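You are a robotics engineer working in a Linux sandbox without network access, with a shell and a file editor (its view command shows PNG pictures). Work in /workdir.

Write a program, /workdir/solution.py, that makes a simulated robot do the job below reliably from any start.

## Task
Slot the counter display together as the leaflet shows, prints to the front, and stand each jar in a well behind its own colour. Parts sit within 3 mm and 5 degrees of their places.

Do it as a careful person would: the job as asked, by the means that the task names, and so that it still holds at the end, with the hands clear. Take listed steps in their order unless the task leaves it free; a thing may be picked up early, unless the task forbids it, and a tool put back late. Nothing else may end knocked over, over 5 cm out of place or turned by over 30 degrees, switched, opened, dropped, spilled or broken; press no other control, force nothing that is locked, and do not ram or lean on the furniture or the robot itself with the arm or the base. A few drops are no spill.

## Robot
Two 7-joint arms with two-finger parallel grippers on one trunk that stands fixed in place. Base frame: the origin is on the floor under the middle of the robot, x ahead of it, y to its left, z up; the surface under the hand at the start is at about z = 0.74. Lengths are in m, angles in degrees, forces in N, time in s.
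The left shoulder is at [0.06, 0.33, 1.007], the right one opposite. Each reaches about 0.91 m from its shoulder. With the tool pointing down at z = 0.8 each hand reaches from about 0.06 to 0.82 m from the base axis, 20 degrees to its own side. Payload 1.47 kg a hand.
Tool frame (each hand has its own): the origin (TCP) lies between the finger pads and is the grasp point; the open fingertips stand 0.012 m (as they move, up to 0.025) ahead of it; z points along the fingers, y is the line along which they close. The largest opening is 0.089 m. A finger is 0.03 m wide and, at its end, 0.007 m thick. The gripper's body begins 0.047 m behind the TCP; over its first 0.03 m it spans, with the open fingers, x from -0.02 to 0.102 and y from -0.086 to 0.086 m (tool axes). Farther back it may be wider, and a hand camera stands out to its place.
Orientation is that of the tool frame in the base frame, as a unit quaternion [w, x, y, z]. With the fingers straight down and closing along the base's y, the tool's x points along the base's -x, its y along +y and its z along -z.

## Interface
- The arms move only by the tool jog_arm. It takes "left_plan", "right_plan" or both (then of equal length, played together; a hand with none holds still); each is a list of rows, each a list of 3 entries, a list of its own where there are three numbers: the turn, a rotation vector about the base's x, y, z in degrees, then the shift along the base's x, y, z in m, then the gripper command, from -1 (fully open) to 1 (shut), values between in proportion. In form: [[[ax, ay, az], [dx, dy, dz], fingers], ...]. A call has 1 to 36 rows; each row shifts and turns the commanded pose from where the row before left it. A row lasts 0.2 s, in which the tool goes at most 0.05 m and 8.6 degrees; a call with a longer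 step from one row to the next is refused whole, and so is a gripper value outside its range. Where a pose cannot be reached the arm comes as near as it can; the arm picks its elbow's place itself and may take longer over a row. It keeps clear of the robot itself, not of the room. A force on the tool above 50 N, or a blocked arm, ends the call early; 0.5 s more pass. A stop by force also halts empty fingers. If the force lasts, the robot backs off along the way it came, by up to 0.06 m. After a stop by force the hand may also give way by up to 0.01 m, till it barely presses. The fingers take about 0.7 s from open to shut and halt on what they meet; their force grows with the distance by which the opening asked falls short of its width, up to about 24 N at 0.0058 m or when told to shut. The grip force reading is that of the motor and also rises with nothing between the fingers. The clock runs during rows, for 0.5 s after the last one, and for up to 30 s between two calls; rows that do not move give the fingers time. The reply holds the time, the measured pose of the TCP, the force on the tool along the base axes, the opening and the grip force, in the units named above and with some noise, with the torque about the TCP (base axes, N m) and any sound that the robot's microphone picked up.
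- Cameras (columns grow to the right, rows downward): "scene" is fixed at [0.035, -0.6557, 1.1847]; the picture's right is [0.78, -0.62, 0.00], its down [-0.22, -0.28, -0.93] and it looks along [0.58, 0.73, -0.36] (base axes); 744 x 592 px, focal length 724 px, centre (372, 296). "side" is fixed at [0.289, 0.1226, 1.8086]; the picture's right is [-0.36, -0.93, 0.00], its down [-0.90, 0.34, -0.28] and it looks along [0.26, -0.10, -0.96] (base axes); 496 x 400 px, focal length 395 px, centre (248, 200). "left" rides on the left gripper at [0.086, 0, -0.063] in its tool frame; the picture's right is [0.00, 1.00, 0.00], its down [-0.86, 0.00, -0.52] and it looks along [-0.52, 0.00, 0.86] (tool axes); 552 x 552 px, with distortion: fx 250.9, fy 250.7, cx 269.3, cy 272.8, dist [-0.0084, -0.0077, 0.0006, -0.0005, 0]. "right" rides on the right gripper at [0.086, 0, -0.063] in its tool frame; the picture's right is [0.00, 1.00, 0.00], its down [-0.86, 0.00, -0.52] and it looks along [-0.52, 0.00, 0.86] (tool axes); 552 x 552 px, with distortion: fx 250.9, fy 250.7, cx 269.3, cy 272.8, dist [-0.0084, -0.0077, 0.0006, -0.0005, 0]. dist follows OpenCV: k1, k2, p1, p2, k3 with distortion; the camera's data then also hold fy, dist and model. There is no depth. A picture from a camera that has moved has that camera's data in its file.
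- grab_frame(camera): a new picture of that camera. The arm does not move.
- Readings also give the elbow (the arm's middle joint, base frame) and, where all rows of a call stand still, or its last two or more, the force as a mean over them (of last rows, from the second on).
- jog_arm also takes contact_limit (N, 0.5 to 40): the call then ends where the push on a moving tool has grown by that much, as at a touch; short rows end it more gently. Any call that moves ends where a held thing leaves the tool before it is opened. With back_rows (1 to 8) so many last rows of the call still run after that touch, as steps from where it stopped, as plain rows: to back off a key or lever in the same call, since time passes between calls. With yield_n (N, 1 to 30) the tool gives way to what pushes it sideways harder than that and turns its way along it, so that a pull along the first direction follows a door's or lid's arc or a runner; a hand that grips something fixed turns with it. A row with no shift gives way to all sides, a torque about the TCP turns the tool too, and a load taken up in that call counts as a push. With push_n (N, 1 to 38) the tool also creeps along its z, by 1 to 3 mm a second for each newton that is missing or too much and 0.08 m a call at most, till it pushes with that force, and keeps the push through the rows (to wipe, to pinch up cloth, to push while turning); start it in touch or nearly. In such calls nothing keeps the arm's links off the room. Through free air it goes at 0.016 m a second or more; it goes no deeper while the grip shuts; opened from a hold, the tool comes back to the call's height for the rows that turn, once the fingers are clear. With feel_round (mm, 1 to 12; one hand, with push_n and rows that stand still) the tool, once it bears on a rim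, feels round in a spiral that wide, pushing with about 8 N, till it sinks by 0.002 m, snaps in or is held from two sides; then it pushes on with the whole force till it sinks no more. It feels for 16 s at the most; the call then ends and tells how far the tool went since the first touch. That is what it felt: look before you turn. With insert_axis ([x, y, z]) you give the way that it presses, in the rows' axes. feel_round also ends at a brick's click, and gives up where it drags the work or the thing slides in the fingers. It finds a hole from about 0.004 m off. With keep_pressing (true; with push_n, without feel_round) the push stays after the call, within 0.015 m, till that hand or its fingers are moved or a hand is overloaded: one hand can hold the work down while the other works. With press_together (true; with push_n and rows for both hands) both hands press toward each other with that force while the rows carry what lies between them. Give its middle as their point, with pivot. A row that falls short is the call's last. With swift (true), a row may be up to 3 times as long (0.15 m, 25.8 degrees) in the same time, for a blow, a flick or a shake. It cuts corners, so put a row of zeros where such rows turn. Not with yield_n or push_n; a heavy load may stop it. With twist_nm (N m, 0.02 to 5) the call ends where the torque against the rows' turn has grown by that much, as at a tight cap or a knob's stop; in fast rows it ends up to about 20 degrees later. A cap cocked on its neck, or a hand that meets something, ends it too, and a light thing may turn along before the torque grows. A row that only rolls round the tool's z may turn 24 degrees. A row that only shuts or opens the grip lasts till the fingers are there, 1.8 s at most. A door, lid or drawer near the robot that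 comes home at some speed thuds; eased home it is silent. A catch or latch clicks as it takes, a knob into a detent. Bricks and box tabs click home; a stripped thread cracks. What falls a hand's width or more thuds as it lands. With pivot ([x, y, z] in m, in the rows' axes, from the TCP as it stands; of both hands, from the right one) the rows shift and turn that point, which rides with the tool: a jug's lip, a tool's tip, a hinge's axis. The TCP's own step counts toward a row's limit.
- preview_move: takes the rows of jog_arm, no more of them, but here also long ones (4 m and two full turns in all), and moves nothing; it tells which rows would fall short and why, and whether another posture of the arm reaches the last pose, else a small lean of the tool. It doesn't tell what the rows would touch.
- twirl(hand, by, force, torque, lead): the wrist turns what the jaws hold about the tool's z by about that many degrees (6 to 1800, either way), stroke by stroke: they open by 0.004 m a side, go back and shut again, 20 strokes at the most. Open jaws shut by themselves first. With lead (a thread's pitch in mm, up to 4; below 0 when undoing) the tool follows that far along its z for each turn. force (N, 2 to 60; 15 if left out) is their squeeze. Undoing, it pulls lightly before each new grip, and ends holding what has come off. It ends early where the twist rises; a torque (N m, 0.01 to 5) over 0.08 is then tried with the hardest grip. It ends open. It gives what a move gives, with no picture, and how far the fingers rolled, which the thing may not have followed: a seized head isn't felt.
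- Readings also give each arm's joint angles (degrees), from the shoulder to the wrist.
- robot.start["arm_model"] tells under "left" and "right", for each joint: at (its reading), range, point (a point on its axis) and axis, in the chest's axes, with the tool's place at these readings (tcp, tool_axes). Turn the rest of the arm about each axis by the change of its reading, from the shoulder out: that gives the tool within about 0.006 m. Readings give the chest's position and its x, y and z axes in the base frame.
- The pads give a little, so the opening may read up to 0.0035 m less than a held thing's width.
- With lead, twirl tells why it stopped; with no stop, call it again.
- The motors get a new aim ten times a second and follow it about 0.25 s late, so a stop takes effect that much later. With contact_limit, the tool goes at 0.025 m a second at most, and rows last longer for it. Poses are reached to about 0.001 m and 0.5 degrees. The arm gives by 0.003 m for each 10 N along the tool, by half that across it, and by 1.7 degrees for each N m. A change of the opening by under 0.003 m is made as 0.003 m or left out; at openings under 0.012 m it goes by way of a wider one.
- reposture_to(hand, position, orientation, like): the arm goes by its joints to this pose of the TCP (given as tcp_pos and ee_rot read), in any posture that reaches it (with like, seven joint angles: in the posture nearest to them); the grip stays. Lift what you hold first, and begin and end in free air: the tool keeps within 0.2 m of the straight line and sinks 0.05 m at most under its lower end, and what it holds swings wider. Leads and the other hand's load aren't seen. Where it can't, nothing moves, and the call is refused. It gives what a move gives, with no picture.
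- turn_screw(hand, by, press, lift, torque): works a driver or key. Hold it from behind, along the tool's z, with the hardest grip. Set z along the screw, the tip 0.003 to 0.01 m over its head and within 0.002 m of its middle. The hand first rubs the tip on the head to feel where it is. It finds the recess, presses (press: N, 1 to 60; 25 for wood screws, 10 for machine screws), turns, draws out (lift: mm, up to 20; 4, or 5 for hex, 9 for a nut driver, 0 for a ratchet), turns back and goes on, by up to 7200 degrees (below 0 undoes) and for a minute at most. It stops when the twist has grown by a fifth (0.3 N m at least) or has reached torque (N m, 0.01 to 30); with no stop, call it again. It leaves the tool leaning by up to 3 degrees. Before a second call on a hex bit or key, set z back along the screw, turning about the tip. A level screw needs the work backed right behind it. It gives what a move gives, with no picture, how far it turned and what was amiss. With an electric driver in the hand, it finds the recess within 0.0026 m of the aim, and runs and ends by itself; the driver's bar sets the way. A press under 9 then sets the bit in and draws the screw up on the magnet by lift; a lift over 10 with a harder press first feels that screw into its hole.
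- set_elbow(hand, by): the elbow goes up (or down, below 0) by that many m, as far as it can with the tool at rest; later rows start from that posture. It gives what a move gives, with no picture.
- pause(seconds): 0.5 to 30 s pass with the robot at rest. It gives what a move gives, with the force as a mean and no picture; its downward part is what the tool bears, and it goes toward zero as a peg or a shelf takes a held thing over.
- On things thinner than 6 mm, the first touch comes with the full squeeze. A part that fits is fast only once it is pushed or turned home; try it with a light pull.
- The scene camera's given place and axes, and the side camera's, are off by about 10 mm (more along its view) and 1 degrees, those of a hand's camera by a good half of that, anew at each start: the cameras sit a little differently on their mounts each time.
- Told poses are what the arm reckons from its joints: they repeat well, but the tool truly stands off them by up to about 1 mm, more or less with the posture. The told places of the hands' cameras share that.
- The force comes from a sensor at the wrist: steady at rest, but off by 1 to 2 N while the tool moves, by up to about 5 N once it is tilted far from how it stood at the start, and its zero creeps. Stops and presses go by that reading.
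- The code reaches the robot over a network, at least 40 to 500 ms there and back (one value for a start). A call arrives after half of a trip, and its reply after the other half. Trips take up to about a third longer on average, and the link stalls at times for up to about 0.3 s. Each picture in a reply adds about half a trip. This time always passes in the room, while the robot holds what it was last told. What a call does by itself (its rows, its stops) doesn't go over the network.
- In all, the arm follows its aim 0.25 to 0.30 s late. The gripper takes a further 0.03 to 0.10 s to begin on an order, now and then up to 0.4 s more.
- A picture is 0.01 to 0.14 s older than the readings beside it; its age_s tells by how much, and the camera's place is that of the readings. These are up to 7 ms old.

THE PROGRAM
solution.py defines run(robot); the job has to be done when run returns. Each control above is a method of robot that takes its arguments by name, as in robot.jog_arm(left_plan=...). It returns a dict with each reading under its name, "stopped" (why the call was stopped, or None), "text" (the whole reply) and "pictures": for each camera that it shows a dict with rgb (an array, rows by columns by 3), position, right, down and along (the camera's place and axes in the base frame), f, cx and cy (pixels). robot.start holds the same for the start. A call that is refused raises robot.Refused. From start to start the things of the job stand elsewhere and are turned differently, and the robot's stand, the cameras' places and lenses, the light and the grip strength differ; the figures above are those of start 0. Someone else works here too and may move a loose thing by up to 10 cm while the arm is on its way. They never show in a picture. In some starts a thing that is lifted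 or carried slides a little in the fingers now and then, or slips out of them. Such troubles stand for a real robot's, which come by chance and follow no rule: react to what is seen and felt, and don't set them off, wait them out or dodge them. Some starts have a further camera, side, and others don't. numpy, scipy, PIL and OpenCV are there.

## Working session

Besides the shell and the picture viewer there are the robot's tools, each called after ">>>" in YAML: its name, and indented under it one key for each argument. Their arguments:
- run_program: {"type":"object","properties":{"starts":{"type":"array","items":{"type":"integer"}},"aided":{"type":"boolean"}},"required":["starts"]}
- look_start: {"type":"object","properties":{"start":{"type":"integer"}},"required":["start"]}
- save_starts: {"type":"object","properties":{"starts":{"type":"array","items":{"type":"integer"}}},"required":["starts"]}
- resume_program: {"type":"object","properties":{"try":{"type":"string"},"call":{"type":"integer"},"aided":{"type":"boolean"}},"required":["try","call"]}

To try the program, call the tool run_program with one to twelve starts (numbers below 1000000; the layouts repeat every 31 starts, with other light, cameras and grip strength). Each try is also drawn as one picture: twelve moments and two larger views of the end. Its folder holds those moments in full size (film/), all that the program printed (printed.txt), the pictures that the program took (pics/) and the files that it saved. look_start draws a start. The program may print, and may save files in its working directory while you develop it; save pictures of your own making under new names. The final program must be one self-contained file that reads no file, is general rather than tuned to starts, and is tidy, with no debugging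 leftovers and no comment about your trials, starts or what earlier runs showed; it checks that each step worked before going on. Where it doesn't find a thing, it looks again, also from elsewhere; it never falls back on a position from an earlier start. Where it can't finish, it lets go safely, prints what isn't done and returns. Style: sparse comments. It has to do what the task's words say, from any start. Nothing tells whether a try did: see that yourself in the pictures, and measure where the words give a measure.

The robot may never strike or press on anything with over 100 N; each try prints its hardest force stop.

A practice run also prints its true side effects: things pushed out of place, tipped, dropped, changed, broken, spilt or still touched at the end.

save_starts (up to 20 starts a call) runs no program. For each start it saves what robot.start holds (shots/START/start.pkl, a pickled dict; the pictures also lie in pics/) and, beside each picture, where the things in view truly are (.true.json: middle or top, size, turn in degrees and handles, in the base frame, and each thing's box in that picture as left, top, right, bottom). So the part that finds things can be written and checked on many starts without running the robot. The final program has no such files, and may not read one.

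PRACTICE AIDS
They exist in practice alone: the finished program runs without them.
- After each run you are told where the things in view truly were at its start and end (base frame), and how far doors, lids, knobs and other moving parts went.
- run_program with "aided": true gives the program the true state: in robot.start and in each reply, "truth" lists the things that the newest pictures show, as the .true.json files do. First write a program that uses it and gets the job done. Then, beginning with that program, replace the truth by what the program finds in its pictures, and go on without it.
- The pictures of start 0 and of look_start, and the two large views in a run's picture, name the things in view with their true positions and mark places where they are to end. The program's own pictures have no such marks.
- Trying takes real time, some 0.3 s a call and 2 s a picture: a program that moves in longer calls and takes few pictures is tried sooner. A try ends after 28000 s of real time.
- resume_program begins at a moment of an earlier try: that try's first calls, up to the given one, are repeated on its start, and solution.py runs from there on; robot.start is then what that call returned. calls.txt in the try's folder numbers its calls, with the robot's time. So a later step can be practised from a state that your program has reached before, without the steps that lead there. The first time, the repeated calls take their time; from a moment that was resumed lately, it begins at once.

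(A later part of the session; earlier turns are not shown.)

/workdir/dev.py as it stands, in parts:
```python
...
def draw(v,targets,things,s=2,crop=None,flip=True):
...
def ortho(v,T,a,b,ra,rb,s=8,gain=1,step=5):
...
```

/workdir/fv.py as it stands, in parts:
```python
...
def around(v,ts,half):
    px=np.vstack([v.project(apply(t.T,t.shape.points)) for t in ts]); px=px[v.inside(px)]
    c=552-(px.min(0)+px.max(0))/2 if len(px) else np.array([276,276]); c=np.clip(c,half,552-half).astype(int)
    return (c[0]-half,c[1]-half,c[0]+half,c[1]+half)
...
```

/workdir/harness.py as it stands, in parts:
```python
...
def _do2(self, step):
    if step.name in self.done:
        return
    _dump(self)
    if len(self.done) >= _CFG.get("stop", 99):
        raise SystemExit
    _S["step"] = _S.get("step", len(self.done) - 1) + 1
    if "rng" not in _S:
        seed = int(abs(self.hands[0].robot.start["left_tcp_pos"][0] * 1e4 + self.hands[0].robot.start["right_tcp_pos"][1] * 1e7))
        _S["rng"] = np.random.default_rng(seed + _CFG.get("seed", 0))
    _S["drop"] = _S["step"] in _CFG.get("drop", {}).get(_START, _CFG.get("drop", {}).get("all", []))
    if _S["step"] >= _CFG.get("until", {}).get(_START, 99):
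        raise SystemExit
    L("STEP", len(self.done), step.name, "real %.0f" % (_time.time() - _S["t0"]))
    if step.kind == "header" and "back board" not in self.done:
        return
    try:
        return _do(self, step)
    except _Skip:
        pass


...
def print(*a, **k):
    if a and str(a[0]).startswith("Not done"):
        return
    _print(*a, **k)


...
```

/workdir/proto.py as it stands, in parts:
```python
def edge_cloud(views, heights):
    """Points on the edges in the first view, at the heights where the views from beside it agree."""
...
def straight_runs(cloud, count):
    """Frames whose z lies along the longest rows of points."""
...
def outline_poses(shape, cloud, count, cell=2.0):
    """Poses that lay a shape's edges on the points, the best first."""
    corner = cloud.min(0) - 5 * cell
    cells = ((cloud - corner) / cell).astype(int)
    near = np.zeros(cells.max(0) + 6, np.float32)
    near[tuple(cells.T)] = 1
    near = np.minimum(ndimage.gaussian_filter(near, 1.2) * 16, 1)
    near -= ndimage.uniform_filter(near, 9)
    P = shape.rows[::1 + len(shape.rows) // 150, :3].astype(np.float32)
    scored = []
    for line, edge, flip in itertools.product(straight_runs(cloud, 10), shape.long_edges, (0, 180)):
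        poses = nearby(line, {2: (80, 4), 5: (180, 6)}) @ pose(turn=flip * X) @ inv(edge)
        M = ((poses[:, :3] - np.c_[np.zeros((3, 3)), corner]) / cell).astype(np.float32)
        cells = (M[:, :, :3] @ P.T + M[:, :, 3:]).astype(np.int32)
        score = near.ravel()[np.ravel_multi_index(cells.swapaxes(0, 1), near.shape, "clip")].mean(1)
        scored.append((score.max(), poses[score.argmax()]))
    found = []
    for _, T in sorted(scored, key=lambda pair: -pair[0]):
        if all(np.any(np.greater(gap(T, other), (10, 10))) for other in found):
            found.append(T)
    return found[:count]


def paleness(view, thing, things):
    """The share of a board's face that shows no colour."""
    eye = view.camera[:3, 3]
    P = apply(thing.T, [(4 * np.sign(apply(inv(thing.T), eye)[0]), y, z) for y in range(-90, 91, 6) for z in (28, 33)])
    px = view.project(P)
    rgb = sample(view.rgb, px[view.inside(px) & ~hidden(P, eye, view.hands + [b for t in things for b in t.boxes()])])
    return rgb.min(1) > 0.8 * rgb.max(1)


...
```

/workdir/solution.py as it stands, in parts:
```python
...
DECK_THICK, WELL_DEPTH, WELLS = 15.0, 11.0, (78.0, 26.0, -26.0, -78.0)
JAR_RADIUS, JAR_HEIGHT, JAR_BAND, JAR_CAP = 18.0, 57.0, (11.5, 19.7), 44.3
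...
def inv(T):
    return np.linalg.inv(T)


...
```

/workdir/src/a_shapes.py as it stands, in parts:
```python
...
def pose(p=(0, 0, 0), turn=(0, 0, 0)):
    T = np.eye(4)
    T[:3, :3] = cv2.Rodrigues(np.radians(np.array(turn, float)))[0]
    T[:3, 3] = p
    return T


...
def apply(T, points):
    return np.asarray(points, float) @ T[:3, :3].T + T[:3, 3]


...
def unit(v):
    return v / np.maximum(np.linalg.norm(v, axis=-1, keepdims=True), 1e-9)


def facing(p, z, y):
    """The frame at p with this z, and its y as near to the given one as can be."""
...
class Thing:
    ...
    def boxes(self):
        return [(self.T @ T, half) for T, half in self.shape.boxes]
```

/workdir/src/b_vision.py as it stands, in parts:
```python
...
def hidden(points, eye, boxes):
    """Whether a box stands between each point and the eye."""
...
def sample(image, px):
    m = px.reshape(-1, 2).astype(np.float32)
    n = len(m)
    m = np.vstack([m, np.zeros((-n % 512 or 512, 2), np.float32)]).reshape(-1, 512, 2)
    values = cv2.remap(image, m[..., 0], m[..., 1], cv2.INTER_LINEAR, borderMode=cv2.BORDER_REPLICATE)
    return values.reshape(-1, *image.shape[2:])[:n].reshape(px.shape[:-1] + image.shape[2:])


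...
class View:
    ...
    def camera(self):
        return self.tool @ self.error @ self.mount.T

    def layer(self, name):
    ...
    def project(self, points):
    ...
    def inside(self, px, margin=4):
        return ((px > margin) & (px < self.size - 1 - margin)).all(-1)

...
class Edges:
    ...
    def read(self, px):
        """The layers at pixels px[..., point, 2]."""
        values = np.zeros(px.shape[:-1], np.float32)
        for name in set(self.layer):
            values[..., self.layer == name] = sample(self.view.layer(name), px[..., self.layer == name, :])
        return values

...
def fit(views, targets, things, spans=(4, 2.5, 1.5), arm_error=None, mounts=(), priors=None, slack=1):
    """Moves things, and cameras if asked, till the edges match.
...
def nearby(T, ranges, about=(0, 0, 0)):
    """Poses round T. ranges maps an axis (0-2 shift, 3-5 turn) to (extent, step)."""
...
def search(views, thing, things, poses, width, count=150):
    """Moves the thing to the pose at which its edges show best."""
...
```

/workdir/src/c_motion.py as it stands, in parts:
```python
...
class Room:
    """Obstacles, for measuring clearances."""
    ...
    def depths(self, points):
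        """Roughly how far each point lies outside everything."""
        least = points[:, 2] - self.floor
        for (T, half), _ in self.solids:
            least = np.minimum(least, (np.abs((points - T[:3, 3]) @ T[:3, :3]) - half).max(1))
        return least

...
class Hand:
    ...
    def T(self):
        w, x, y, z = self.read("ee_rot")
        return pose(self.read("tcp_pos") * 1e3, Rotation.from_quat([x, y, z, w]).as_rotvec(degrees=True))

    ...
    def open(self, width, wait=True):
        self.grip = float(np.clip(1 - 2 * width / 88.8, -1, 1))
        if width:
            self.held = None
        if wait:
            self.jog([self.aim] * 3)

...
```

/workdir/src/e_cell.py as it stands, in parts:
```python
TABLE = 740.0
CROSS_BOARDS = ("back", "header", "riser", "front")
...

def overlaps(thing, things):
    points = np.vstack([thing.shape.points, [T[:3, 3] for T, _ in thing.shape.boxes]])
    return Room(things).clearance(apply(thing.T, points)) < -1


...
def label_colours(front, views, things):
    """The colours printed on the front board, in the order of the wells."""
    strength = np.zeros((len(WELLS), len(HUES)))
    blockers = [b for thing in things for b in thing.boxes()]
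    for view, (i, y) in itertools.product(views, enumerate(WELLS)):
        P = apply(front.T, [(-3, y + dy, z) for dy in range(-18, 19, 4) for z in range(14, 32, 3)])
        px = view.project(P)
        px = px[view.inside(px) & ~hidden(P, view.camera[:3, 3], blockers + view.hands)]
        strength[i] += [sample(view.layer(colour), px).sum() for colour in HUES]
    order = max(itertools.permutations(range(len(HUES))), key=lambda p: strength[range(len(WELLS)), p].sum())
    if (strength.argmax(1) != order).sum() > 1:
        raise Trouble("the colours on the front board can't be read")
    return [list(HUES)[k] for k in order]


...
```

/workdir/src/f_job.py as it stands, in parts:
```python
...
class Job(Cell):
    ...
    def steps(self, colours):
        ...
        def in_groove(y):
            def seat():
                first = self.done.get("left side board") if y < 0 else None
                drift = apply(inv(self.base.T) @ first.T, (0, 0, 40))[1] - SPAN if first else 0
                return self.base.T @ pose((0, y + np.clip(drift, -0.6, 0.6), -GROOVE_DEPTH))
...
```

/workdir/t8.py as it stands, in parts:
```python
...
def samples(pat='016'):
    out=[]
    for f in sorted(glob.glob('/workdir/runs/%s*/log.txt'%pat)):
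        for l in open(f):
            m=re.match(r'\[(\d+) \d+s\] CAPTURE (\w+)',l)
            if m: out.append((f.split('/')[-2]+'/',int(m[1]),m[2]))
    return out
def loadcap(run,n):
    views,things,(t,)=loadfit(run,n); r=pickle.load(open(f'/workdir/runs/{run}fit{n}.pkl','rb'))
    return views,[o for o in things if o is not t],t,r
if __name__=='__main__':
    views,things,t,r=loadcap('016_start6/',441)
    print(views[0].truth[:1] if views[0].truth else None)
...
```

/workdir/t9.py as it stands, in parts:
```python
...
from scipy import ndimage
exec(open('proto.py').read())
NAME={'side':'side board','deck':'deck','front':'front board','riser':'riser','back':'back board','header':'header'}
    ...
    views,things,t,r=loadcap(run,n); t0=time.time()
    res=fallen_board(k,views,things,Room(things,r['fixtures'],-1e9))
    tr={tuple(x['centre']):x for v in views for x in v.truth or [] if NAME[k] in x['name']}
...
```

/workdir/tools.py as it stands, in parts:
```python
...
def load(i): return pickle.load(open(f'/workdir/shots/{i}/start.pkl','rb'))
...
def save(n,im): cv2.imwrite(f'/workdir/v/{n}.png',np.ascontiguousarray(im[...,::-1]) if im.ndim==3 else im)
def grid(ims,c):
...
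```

```bash
cd /workdir && cat > t10.py <<'E'
from t8 import *
from scipy import ndimage
exec(open('proto.py').read())
for run,n in (('016_start6/',375),('016_start3/',199)):
    views,things,t,r=loadcap(run,n)
    cloud = edge_cloud(views[:4], np.arange(TABLE - 6, TABLE + 200, 3))
    cloud = cloud[Room(things,r['fixtures'],-1e9).depths(cloud) > 3]
    for L in straight_runs(cloud,14): print(L[:3,3].round(),L[:3,2].round(2))
    print()
E
python3 t10.py
```

```text
[525. 266. 753.] [ 0. -1.  0.]
[569. 273. 753.] [ 0. -1. -0.]
[441. 160. 738.] [-0. -1.  0.]
[479. 146. 743.] [-0.01  1.   -0.02]
[782. 367. 745.] [ 0.01 -1.   -0.02]
[559. 389. 757.] [ 1.   -0.05 -0.01]
[441. 307. 738.] [-0. -1.  0.]
[569. 227. 753.] [-0.  1. -0.]
[478. 268. 741.] [-0.01  1.   -0.04]
[784. 288. 743.] [ 0.03 -1.   -0.04]
[441. -14. 738.] [0. 1. 0.]
[725. 389. 754.] [ 0.27 -0.96  0.1 ]
[772. 380. 755.] [-0.12 -0.99  0.11]
[657. 282. 766.] [ 0.04 -1.    0.09]

[478. 125. 746.] [0.   1.   0.01]
[992. -70. 902.] [-0.21 -0.98  0.01]
[439.  87. 739.] [ 0. -1. -0.]
[979.  25. 847.] [-0.31 -0.94 -0.16]
[440. -85. 739.] [ 0.01 -1.    0.02]
[999.  40. 876.] [-0.34 -0.92 -0.19]
[991. -20. 885.] [-0.33 -0.92 -0.23]
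[968.  29. 827.] [-0.23 -0.97 -0.02]
[962.   8. 828.] [ 0.48 -0.09  0.87]
[656. 139. 836.] [ 0.01 -0.99 -0.12]
[999. 102. 856.] [ 0.49 -0.14  0.86]
[ 991. -102.  915.] [ 0.51 -0.22  0.83]
[939.  81. 759.] [-0.06 -0.97  0.24]
[1049.  167.  740.] [-0.02 -1.   -0.01]
```

```bash
cd /workdir && cat > t10.py <<'E'
from t8 import *
ims=[]
views,things,t,r=loadcap('016_start15/',319)
B=[o for o in things if o.kind=='base'][0].T
print(B[:3,3],[ (T[:3,3]-B[:3,3]).round(1) for T,h in r['fixtures']])
ims.append(ortho(views[0],B@pose((0,285,-8)),Y,X,(-140,140),(-130,130),s=3,step=10))
views,things,t,r=loadcap('016_start6/',441)
B=[o for o in things if o.kind=='base'][0].T
print(B[:3,3],[ (T[:3,3]-B[:3,3]).round(1) for T,h in r['fixtures']])
ims.append(ortho(views[0],B@pose((0,-195,-8)),Y,X,(-90,90),(-130,130),s=3,step=10))
save('g',np.hstack(ims))
E
python3 t10.py
```

```text
[570.48  15.39 769.01] [array([219.9,  -0.6,  85.6]), array([ 81.9, 284.9, -13.9]), array([-29.4, 285. , -14.3]), array([ 25.8, 284.8, -13.6]), array([-85.4, 284.6, -13.6]), array([   2.7, -171.9,  -13.3]), array([   2.6, -220. ,  -13.4])]
[670.49  65.29 769.09] [array([219.8,  -0.1,  84.8]), array([ 82. , 284.8, -14.4]), array([-29.5, 285. , -14.3]), array([ 26. , 284.8, -13.9]), array([-85.2, 284.8, -13.8]), array([   2.5, -172. ,  -13.6]), array([   2.4, -219.9,  -13.6])]
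```

View /workdir/v/g.png

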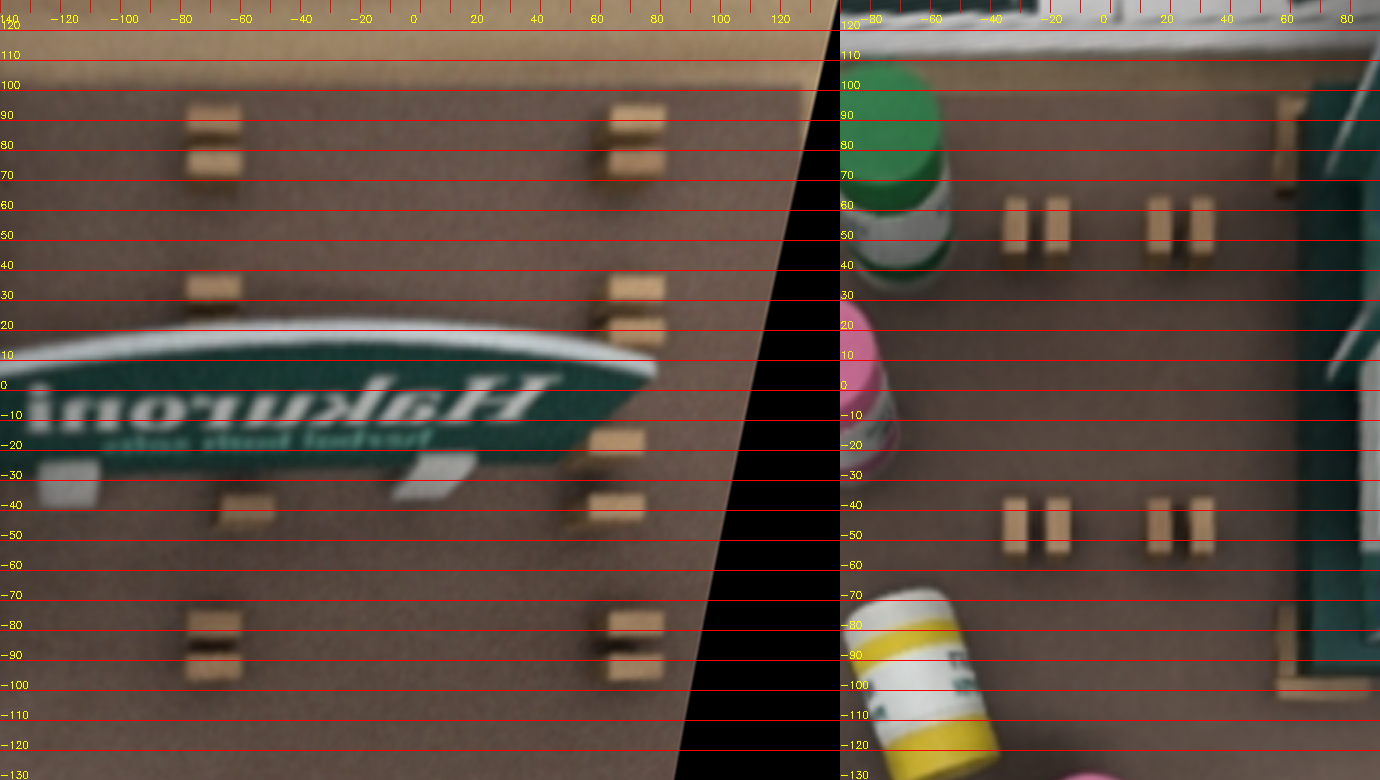

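```bash
cd /workdir && awk '/^\[357 /,/^\[372 /' runs/016_start15/log.txt | sed 's/  */ /g' | cut -c1-190; awk '/^\[393 /,/^\[43[0-9] /' runs/016_start15/log.txt | grep -v -e fit -e "travel .* True" | sed 's/  */ /g' | cut -c1-150 | tail -14;  python3 - <<'E'
from t8 import *
st=load(0); print(st['arm_model']['left']['range'])
for run,n,c in (('016_start15/',393,(0,-435)),('016_start6/',375,(0,435))):
    views,things,t,r=loadcap(run,n)
    B=[o for o in things if o.kind=='base'][0].T
    P=np.array([(-60,c[1]+d,-20) for d in range(-70,71,4)]); v=views[0]
    print(c,[(int(p[1]),int(x[0])) for p,x in zip(P,sample(v.rgb,v.project(apply(B,P))))])
P=np.array([(x,200,-20) for x in range(-260,-170,4)]);print([(int(p[0]),int(x[0])) for p,x in zip(P,sample(v.rgb,v.project(apply(B,P))))])
E
```

```text
[357 666s] CAPTURE jar pine [ 576.1 -213.9 899.1 0.2 -0.2 -38.1] [339, 342, 345, 348, 351, 357]
[357 666s] STEP 7 lemon jar in the upper deck real 706
[357 666s] plan right c4.2 tip [ 5.8 0. 34.9] z [ 0.7 0. -0.7] take w58 [ 0. 0. 45.] put h0.0 [ 0. 0. -16.] thing [ 489.1 -333.2 749.1 0. 0.2 -0. ] cpu 1.0
[359 671s] jog r n10 [ 371. -409.9 1090.4] F [ 0.9 -0.8 0.4] w12.9 sw 2 J7 -116 
[360 676s] rep r n0 [ 370.3 -409.1 1090.4] F [ 0.7 -0.6 0.5] w12.9 sw 0 J7 52 
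[362 679s] jog r n11 [ 481.8 -341.2 856.7] F [ 0. -0.9 0.5] w12.9 sw 0 J7 52 
[362 679s] travel right True cpu 0.1
[363 682s] jog r n2 [ 481.7 -342.1 857. ] F [ 0.4 -0.4 0.5] w58.0 sw 0 J7 52 
[364 682s] fit [364] lemon 0.78/81 [ 1. 0.5 -0.5 0.1 -0.1 -0. ] err
[364 682s] fit [364] pine 0.92/78 err
[364 682s] fit [364] lemon 0.98/66 err
[364 682s] fit [364] rose 1.00/41 err
[364 682s] fit [364] lake 0.49/69 err
[364 682s] fit [364] lake 1.00/81 err
[365 686s] jog r n16 c6 [ 481.2 -342.1 800.3] F [ 0.5 -0.6 1.1] w58.0 sw 0 J7 37 
[366 686s] fit [366] lemon 0.52/92 [ 0.4 1. 0.3 0. -0. 0. ] err
[367 688s] jog r n2 [ 481. -341.8 799.9] F [ 0.5 -0.7 0.5] w35.7 sw 0 J7 37 
[368 690s] jog r n5 [ 480.4 -342.1 820.6] F [ 0.4 -0.7 0. ] w35.7 sw 0 J7 42 
[371 696s] jog r n12 [ 388. -399.2 1045.1] F [ 0.7 -0.4 0.4] w0.0 sw 1 J7 51 INJECTED: the held thing left the tool
[371 696s] RECOVER Trouble('the right hand was stopped on its way')
[372 698s] jog r n7 c8 [ 387.9 -399.2 1075.5] F [ 0.5 -0.6 0.6] w0.0 sw 2 J7 52 
[416 767s] gauge grasp [ 0.1 0.3 61.3 -0. -179.1 0. ] cpu 0.8
[417 770s] jog l n2 [606.2 -11.4 908.5] F [ 0.1 -0.4 -0.8] w40.7 sw 19 J7 -137 
[418 772s] jog l n8 c8 [606.1 -11.3 946.8] F [ 0.1 -0.3 -1.3] w40.7 sw 20 J7 -138 
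[420 772s] STEP 8 lake jar in the upper deck real 786
[420 772s] plan left c4.5 tip [ 2.1 0. 44.9] z [ 0.3 0. -1. ] take w58 [0. 0. 0.] put h4.5 [0. 0. 8.] thing [ 404.1 -296.1 749. 0.1 0.2 -0. ] cpu 0.4
[422 780s] jog r n23 [ 370.5 -409.9 1090.4] F [ 1.1 -0.1 0.3] w12.9 sw -1 J7 147 
[422 780s] travel left False cpu 0.0
[422 780s] RECOVER Trouble('there is no way to it')
[422 780s] plan right c4.9 tip [ 0. 0. 44.9] z [ 0. 0. -1.] take w58 [ 0. 0. -30.] put h4.5 [ 0. 0. -8.] thing [ 404.1 -296.1 749. 0.1 0.2 -0. ] cpu 0
[424 785s] jog l n17 [ 370.3 409.4 1089.9] F [ 0.1 -0.4 -0.9] w12.9 sw -3 J7 -140 
[425 792s] rep r n0 [ 369.7 -410.1 1089.9] F [0.9 0. 0.4] w12.9 sw 1 J7 -143 
[427 795s] jog r n9 [ 404.4 -296. 852.6] F [ 1. -0.4 0.4] w12.9 sw -1 J7 -146 
[428 797s] jog r n2 [ 404.2 -296.3 852.6] F [ 0.9 -0.2 0.2] w57.5 sw -1 J7 -146 
[430 800s] jog r n11 c6 [ 403.9 -297.1 819.3] F [0.7 0. 0.2] w57.5 sw -1 J7 -145 
[[-175.0, 175.0], [-116.0, 118.0], [-175.0, 175.0], [-3.0, 181.0], [-175.0, 175.0], [-95.0, 178.0], [-175.0, 175.0]]
(0, -435) [(-505, 167), (-501, 167), (-497, 167), (-493, 167), (-489, 167), (-485, 169), (-481, 171), (-477, 173), (-473, 173), (-469, 172), (-465, 171), (-461, 171), (-457, 171), (-453, 173), (-449, 173), (-445, 173), (-441, 170), (-437, 168), (-433, 162), (-429, 156), (-425, 138), (-421, 118), (-417, 106), (-413, 106), (-409, 107), (-405, 108), (-401, 109), (-397, 107), (-393, 106), (-389, 105), (-385, 105), (-381, 102), (-377, 101), (-373, 100), (-369, 102), (-365, 102)]
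(0, 435) [(365, 92), (369, 93), (373, 94), (377, 96), (381, 97), (385, 98), (389, 98), (393, 98), (397, 100), (401, 100), (405, 100), (409, 100), (413, 100), (417, 100), (421, 100), (425, 100), (429, 100), (433, 100), (437, 100), (441, 100), (445, 100), (449, 100), (453, 100), (457, 100), (461, 100), (465, 99), (469, 99), (473, 99), (477, 99), (481, 99), (485, 99), (489, 99), (493, 99), (497, 99), (501, 99), (505, 99)]
[(-260, 50), (-256, 53), (-252, 54), (-248, 51), (-244, 53), (-240, 57), (-236, 56), (-232, 59), (-228, 61), (-224, 153), (-220, 155), (-216, 151), (-212, 144), (-208, 144), (-204, 148), (-200, 142), (-196, 124), (-192, 107), (-188, 89), (-184, 90), (-180, 88), (-176, 89), (-172, 89)]
```

```bash
cd /workdir
python3 - <<'E'
s=open('proto.py').read()
s=s[:s.index('def paleness')]
s=s.replace("straight_runs(cloud, 10)","straight_runs(cloud, 18)")
s+='''def jar_poses(views, thing, things, cloud, count):
    """Poses of a jar where points of its colour crowd together, the best first."""
    view = views[0]
    cloud = cloud[sample(cv2.dilate(view.layer(thing.colour), np.ones((5, 5))), view.project(cloud)) > 35]
    axes = [pose(turn=(0, 0, a))[:3, :3] @ pose(turn=(0, tilt, 0))[:3, 2]
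            for tilt, n in ((0, 1), (20, 8), (45, 16), (68, 20), (90, 30), (115, 18), (150, 8), (180, 1))
            for a in np.arange(n) * 360 / n]
    middle = JAR_HEIGHT / 2 * Z
    for _ in range(count):
        near = np.linalg.norm(cloud[:, None] - cloud, axis=2) < 36
        if near.sum(1).max(initial=0) < 12:
            return
        crowd = near[near.sum(1).argmax()]
        centre = cloud[crowd].mean(0)
        centre += 10 * unit(centre - view.camera[:3, 3])
        cloud, scored = cloud[~crowd], []
        for axis in axes:
            thing.T = facing(centre, axis, X + 0.37 * Y) @ pose(-middle)
            poses = nearby(thing.T, {0: (10, 5), 1: (10, 5), 2: (20, 4)})
            scored.append((search([views[0], *views[2::2]], thing, things, poses, 3, 50), thing.T))
        yield from (T for _, T in sorted(scored, key=lambda pair: -pair[0])[:3])


def print_shows(thing, views, things):
    """Whether a cross board's coloured face is where its pose has it."""
    agree = []
    for view in views:
        eye = view.camera[:3, 3]
        rear = apply(inv(thing.T), eye)[0] > 0
        P = apply(thing.T, [(4 if rear else -4, y, z) for y in range(-90, 91, 6) for z in (28, 33)])
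        px = view.project(P)
        rgb = sample(view.rgb, px[view.inside(px) & ~hidden(P, eye, view.hands + [b for t in things for b in t.boxes()])])
        agree += list((rgb.min(1) > 0.8 * rgb.max(1)) == rear)
    return 2 * sum(agree) >= len(agree)


def fallen(kind, colour, views, things, cloud):
    """The thing of this kind that best explains a cloud of points, in whatever pose, or None."""
    thing, best, most = Thing(kind, np.eye(4), colour), None, 30
    middle = thing.shape.points.mean(0)
    poses = list(jar_poses(views, thing, things, cloud, 3)) if colour else outline_poses(thing.shape, cloud, 8)
    if kind == "deck":
        poses += [T @ pose(middle) @ pose(-middle * (-1, 1, -1), 180 * Y) for T in poses[:3]]
    for T in poses:
        thing = Thing(kind, T, colour)
        if kind in CROSS_BOARDS and not print_shows(thing, views, things):
            thing.T = T @ pose(turn=180 * Z)
        ranges = {**dict.fromkeys(range(3), (4, 2)), **dict.fromkeys((3, 4) if colour else (), (8, 8))}
        search(views, thing, things, nearby(thing.T, ranges, middle), 1.8, 80)
        share, points = fit(views, {thing: (5, 5, 5, 5, 5, 0 if colour else 5)}, things, (4, 3, 2, 1.5))[thing]
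        DBG.append(((share - 0.45) * points,share,points,thing))
        if (share - 0.45) * points > most and not overlaps(thing, things, 3):
            best, most = thing, (share - 0.45) * points
    return best
'''
s=s.replace("T @ pose(middle) @ pose(-middle * (-1, 1, -1), 180 * Y)","T @ pose(DECK_THICK * Z, 180 * Y)")
s=s.replace('''    corner = cloud.min(0) - 5 * cell''','''    corner = cloud.min(0, initial=1e4) - 5 * cell''').replace("cells.max(0) + 6","cells.max(0, initial=0) + 6")
open('proto.py','w').write(s)
s=open('src/e_cell.py').read()
s=s.replace('''def overlaps(thing, things):''','''def overlaps(thing, things, depth=1):''').replace("points)) < -1","points)) < -depth")
open('src/e_cell.py','w').write(s)
E
cat > t9.py <<'E'
from t8 import *
from scipy import ndimage
exec(open('proto.py').read())
NAME={'side':'side board','deck':'deck','front':'front board','riser':'riser','back':'back board','header':'header','jar':'jar'}
ims=[]
for run,n,k in samples(sys.argv[1]):
    if len(sys.argv)>2 and k not in sys.argv[2:]: continue
    views,things,t,r=loadcap(run,n); t0=time.time(); DBG=[]
    base=[o for o in things if o.kind=='base'][0]
    cloud = edge_cloud(views[:r['n']], np.arange(TABLE - 6, TABLE + 200, 3))
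    cloud = cloud[(Room(things,r['fixtures'][1:],TABLE).depths(cloud) > 3)&(cloud[:,0]<base.T[0,3]+140)]
    o=fallen(k,t.colour,views,things,cloud)
    tr={tuple(x['centre']):x for v in views for x in v.truth or [] if (t.colour or NAME[k]) in x['name']}
    print(run,n,k,'%.1fs'%(time.time()-t0),end=' ')
    if o is None: print('NONE',[(round(a),round(b,2)) for a,b,_,_ in DBG]); continue
    lo,hi=o.shape.points.min(0),o.shape.points.max(0); c=apply(o.T,(lo+hi)/2)
    x=min(tr.values(),key=lambda x:np.linalg.norm(np.array(x['centre'])*1e3-c))
    print('err',(c-np.array(x['centre'])*1e3).round(1),'tilt %.0f/%d'%(np.degrees(np.arccos(o.T[2,2])),x['tilt']),[(round(a),round(float(b),2)) for a,b,_,_ in sorted(DBG,key=lambda d:-d[0])][:4])
    v=views[0]; ims.append(draw(v,[o],things,1,around(v,[o],130)))
save('g',grid(ims,4))
E
python3 t9.py 016
```

```text
016_start0/ 122 side 3.2s err [-0.8 -0.2  1.5] tilt 90/90 [(336, 0.78), (333, 0.78), (-103, 0.32), (-132, 0.31)]
016_start1/ 148 side 3.1s err [-0.4 -0.2  2.4] tilt 90/90 [(307, 0.77), (306, 0.77), (-36, 0.41), (-174, 0.26)]
016_start10/ 178 deck 3.5s err [ 0.7 -0.4 -0.6] tilt 25/25 [(940, 1.0), (940, 1.0), (940, 1.0), (940, 1.0)]
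016_start15/ 319 header 2.5s err [ 0.5  0.6 -0.2] tilt 10/11 [(426, 0.86), (426, 0.86), (-136, 0.33), (-181, 0.29)]
016_start15/ 357 jar 3.6s err [-1.6 -0.2  0.7] tilt 92/90 [(227, 0.83), (227, 0.83), (225, 0.82)]
016_start15/ 393 jar 8.4s err [0.4 1.2 1.2] tilt 90/90 [(260, 0.9), (260, 0.9), (258, 0.89), (258, 0.89)]
016_start15/ 488 jar 6.1s err [-1.2 -0.2 -0.3] tilt 92/90 [(197, 0.78), (196, 0.78), (103, 0.64), (85, 0.61)]
016_start15/ 540 jar 8.9s err [-1.6  0.5  1.1] tilt 3/0 [(224, 0.83), (222, 0.83), (220, 0.83), (-147, 0.2)]
016_start15/ 576 jar 3.7s err [-0.4  0.8  1.8] tilt 76/78 [(152, 0.72), (151, 0.72), (150, 0.72)]
016_start3/ 199 deck 3.4s err [-0.2 -0.7 -0.2] tilt 5/5 [(766, 0.93), (766, 0.93), (766, 0.93), (766, 0.93)]
016_start4/ 233 back 4.9s NONE [(-372, np.float64(0.03)), (-366, np.float64(0.03)), (-347, np.float64(0.03)), (-321, np.float64(0.02)), (-170, np.float64(0.02)), (-172, np.float64(0.01)), (-281, np.float64(0.02)), (-184, np.float64(0.01))]
016_start4/ 269 riser 2.8s NONE [(-382, np.float64(0.02)), (-376, np.float64(0.02)), (-377, np.float64(0.02)), (-222, np.float64(0.02)), (-362, np.float64(0.02)), (-233, np.float64(0.02)), (-346, np.float64(0.01)), (-340, np.float64(0.01))]
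016_start4/ 305 front 3.0s err [-0.6  0.8 -1.4] tilt 0/0 [(740, 0.9), (739, 0.89), (737, 0.89), (736, 0.89)]
016_start4/ 343 jar 3.8s err [0.8 0.5 1.3] tilt 89/90 [(206, 0.84), (197, 0.83), (-31, 0.4)]
016_start4/ 413 jar 3.8s err [-0.2  0.1  1.6] tilt 87/90 [(152, 0.71), (146, 0.7), (145, 0.7)]
016_start4/ 476 jar 6.8s err [ 0.6  0.3 -0.5] tilt 90/90 [(243, 0.88), (241, 0.88), (218, 0.84), (217, 0.84)]
016_start4/ 539 jar 4.0s err [-0.9  1.   1.1] tilt 2/0 [(192, 0.78), (186, 0.77), (-12, 0.43)]
016_start6/ 339 front 3.0s err [0.5 0.2 1.3] tilt 90/90 [(312, 0.98), (312, 0.98), (262, 0.89), (262, 0.89)]
016_start6/ 375 header 2.6s err [ 0.1  0.4 -0.8] tilt 89/90 [(295, 0.89), (295, 0.89), (67, 0.57), (67, 0.57)]
016_start6/ 441 jar 8.5s err [-0.3  0.6  0.1] tilt 88/90 [(248, 0.93), (243, 0.92), (48, 0.53), (-28, 0.33)]
016_start6/ 503 jar 3.7s err [ 0.   0.2 -0.3] tilt 2/0 [(236, 0.85), (133, 0.7), (133, 0.7)]
016_start6/ 566 jar 9.3s err [-0.5  0.5  0.8] tilt 88/90 [(265, 0.95), (232, 0.85), (230, 0.85), (93, 0.63)]
016_start6/ 628 jar 6.2s err [-1.   0.4  0.2] tilt 1/0 [(269, 0.91), (269, 0.91), (268, 0.91), (216, 0.83)]
016_start9/ 218 deck 3.2s err [0.5 0.5 1.1] tilt 180/180 [(473, 1.0), (473, 1.0), (473, 1.0), (473, 1.0)]
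```

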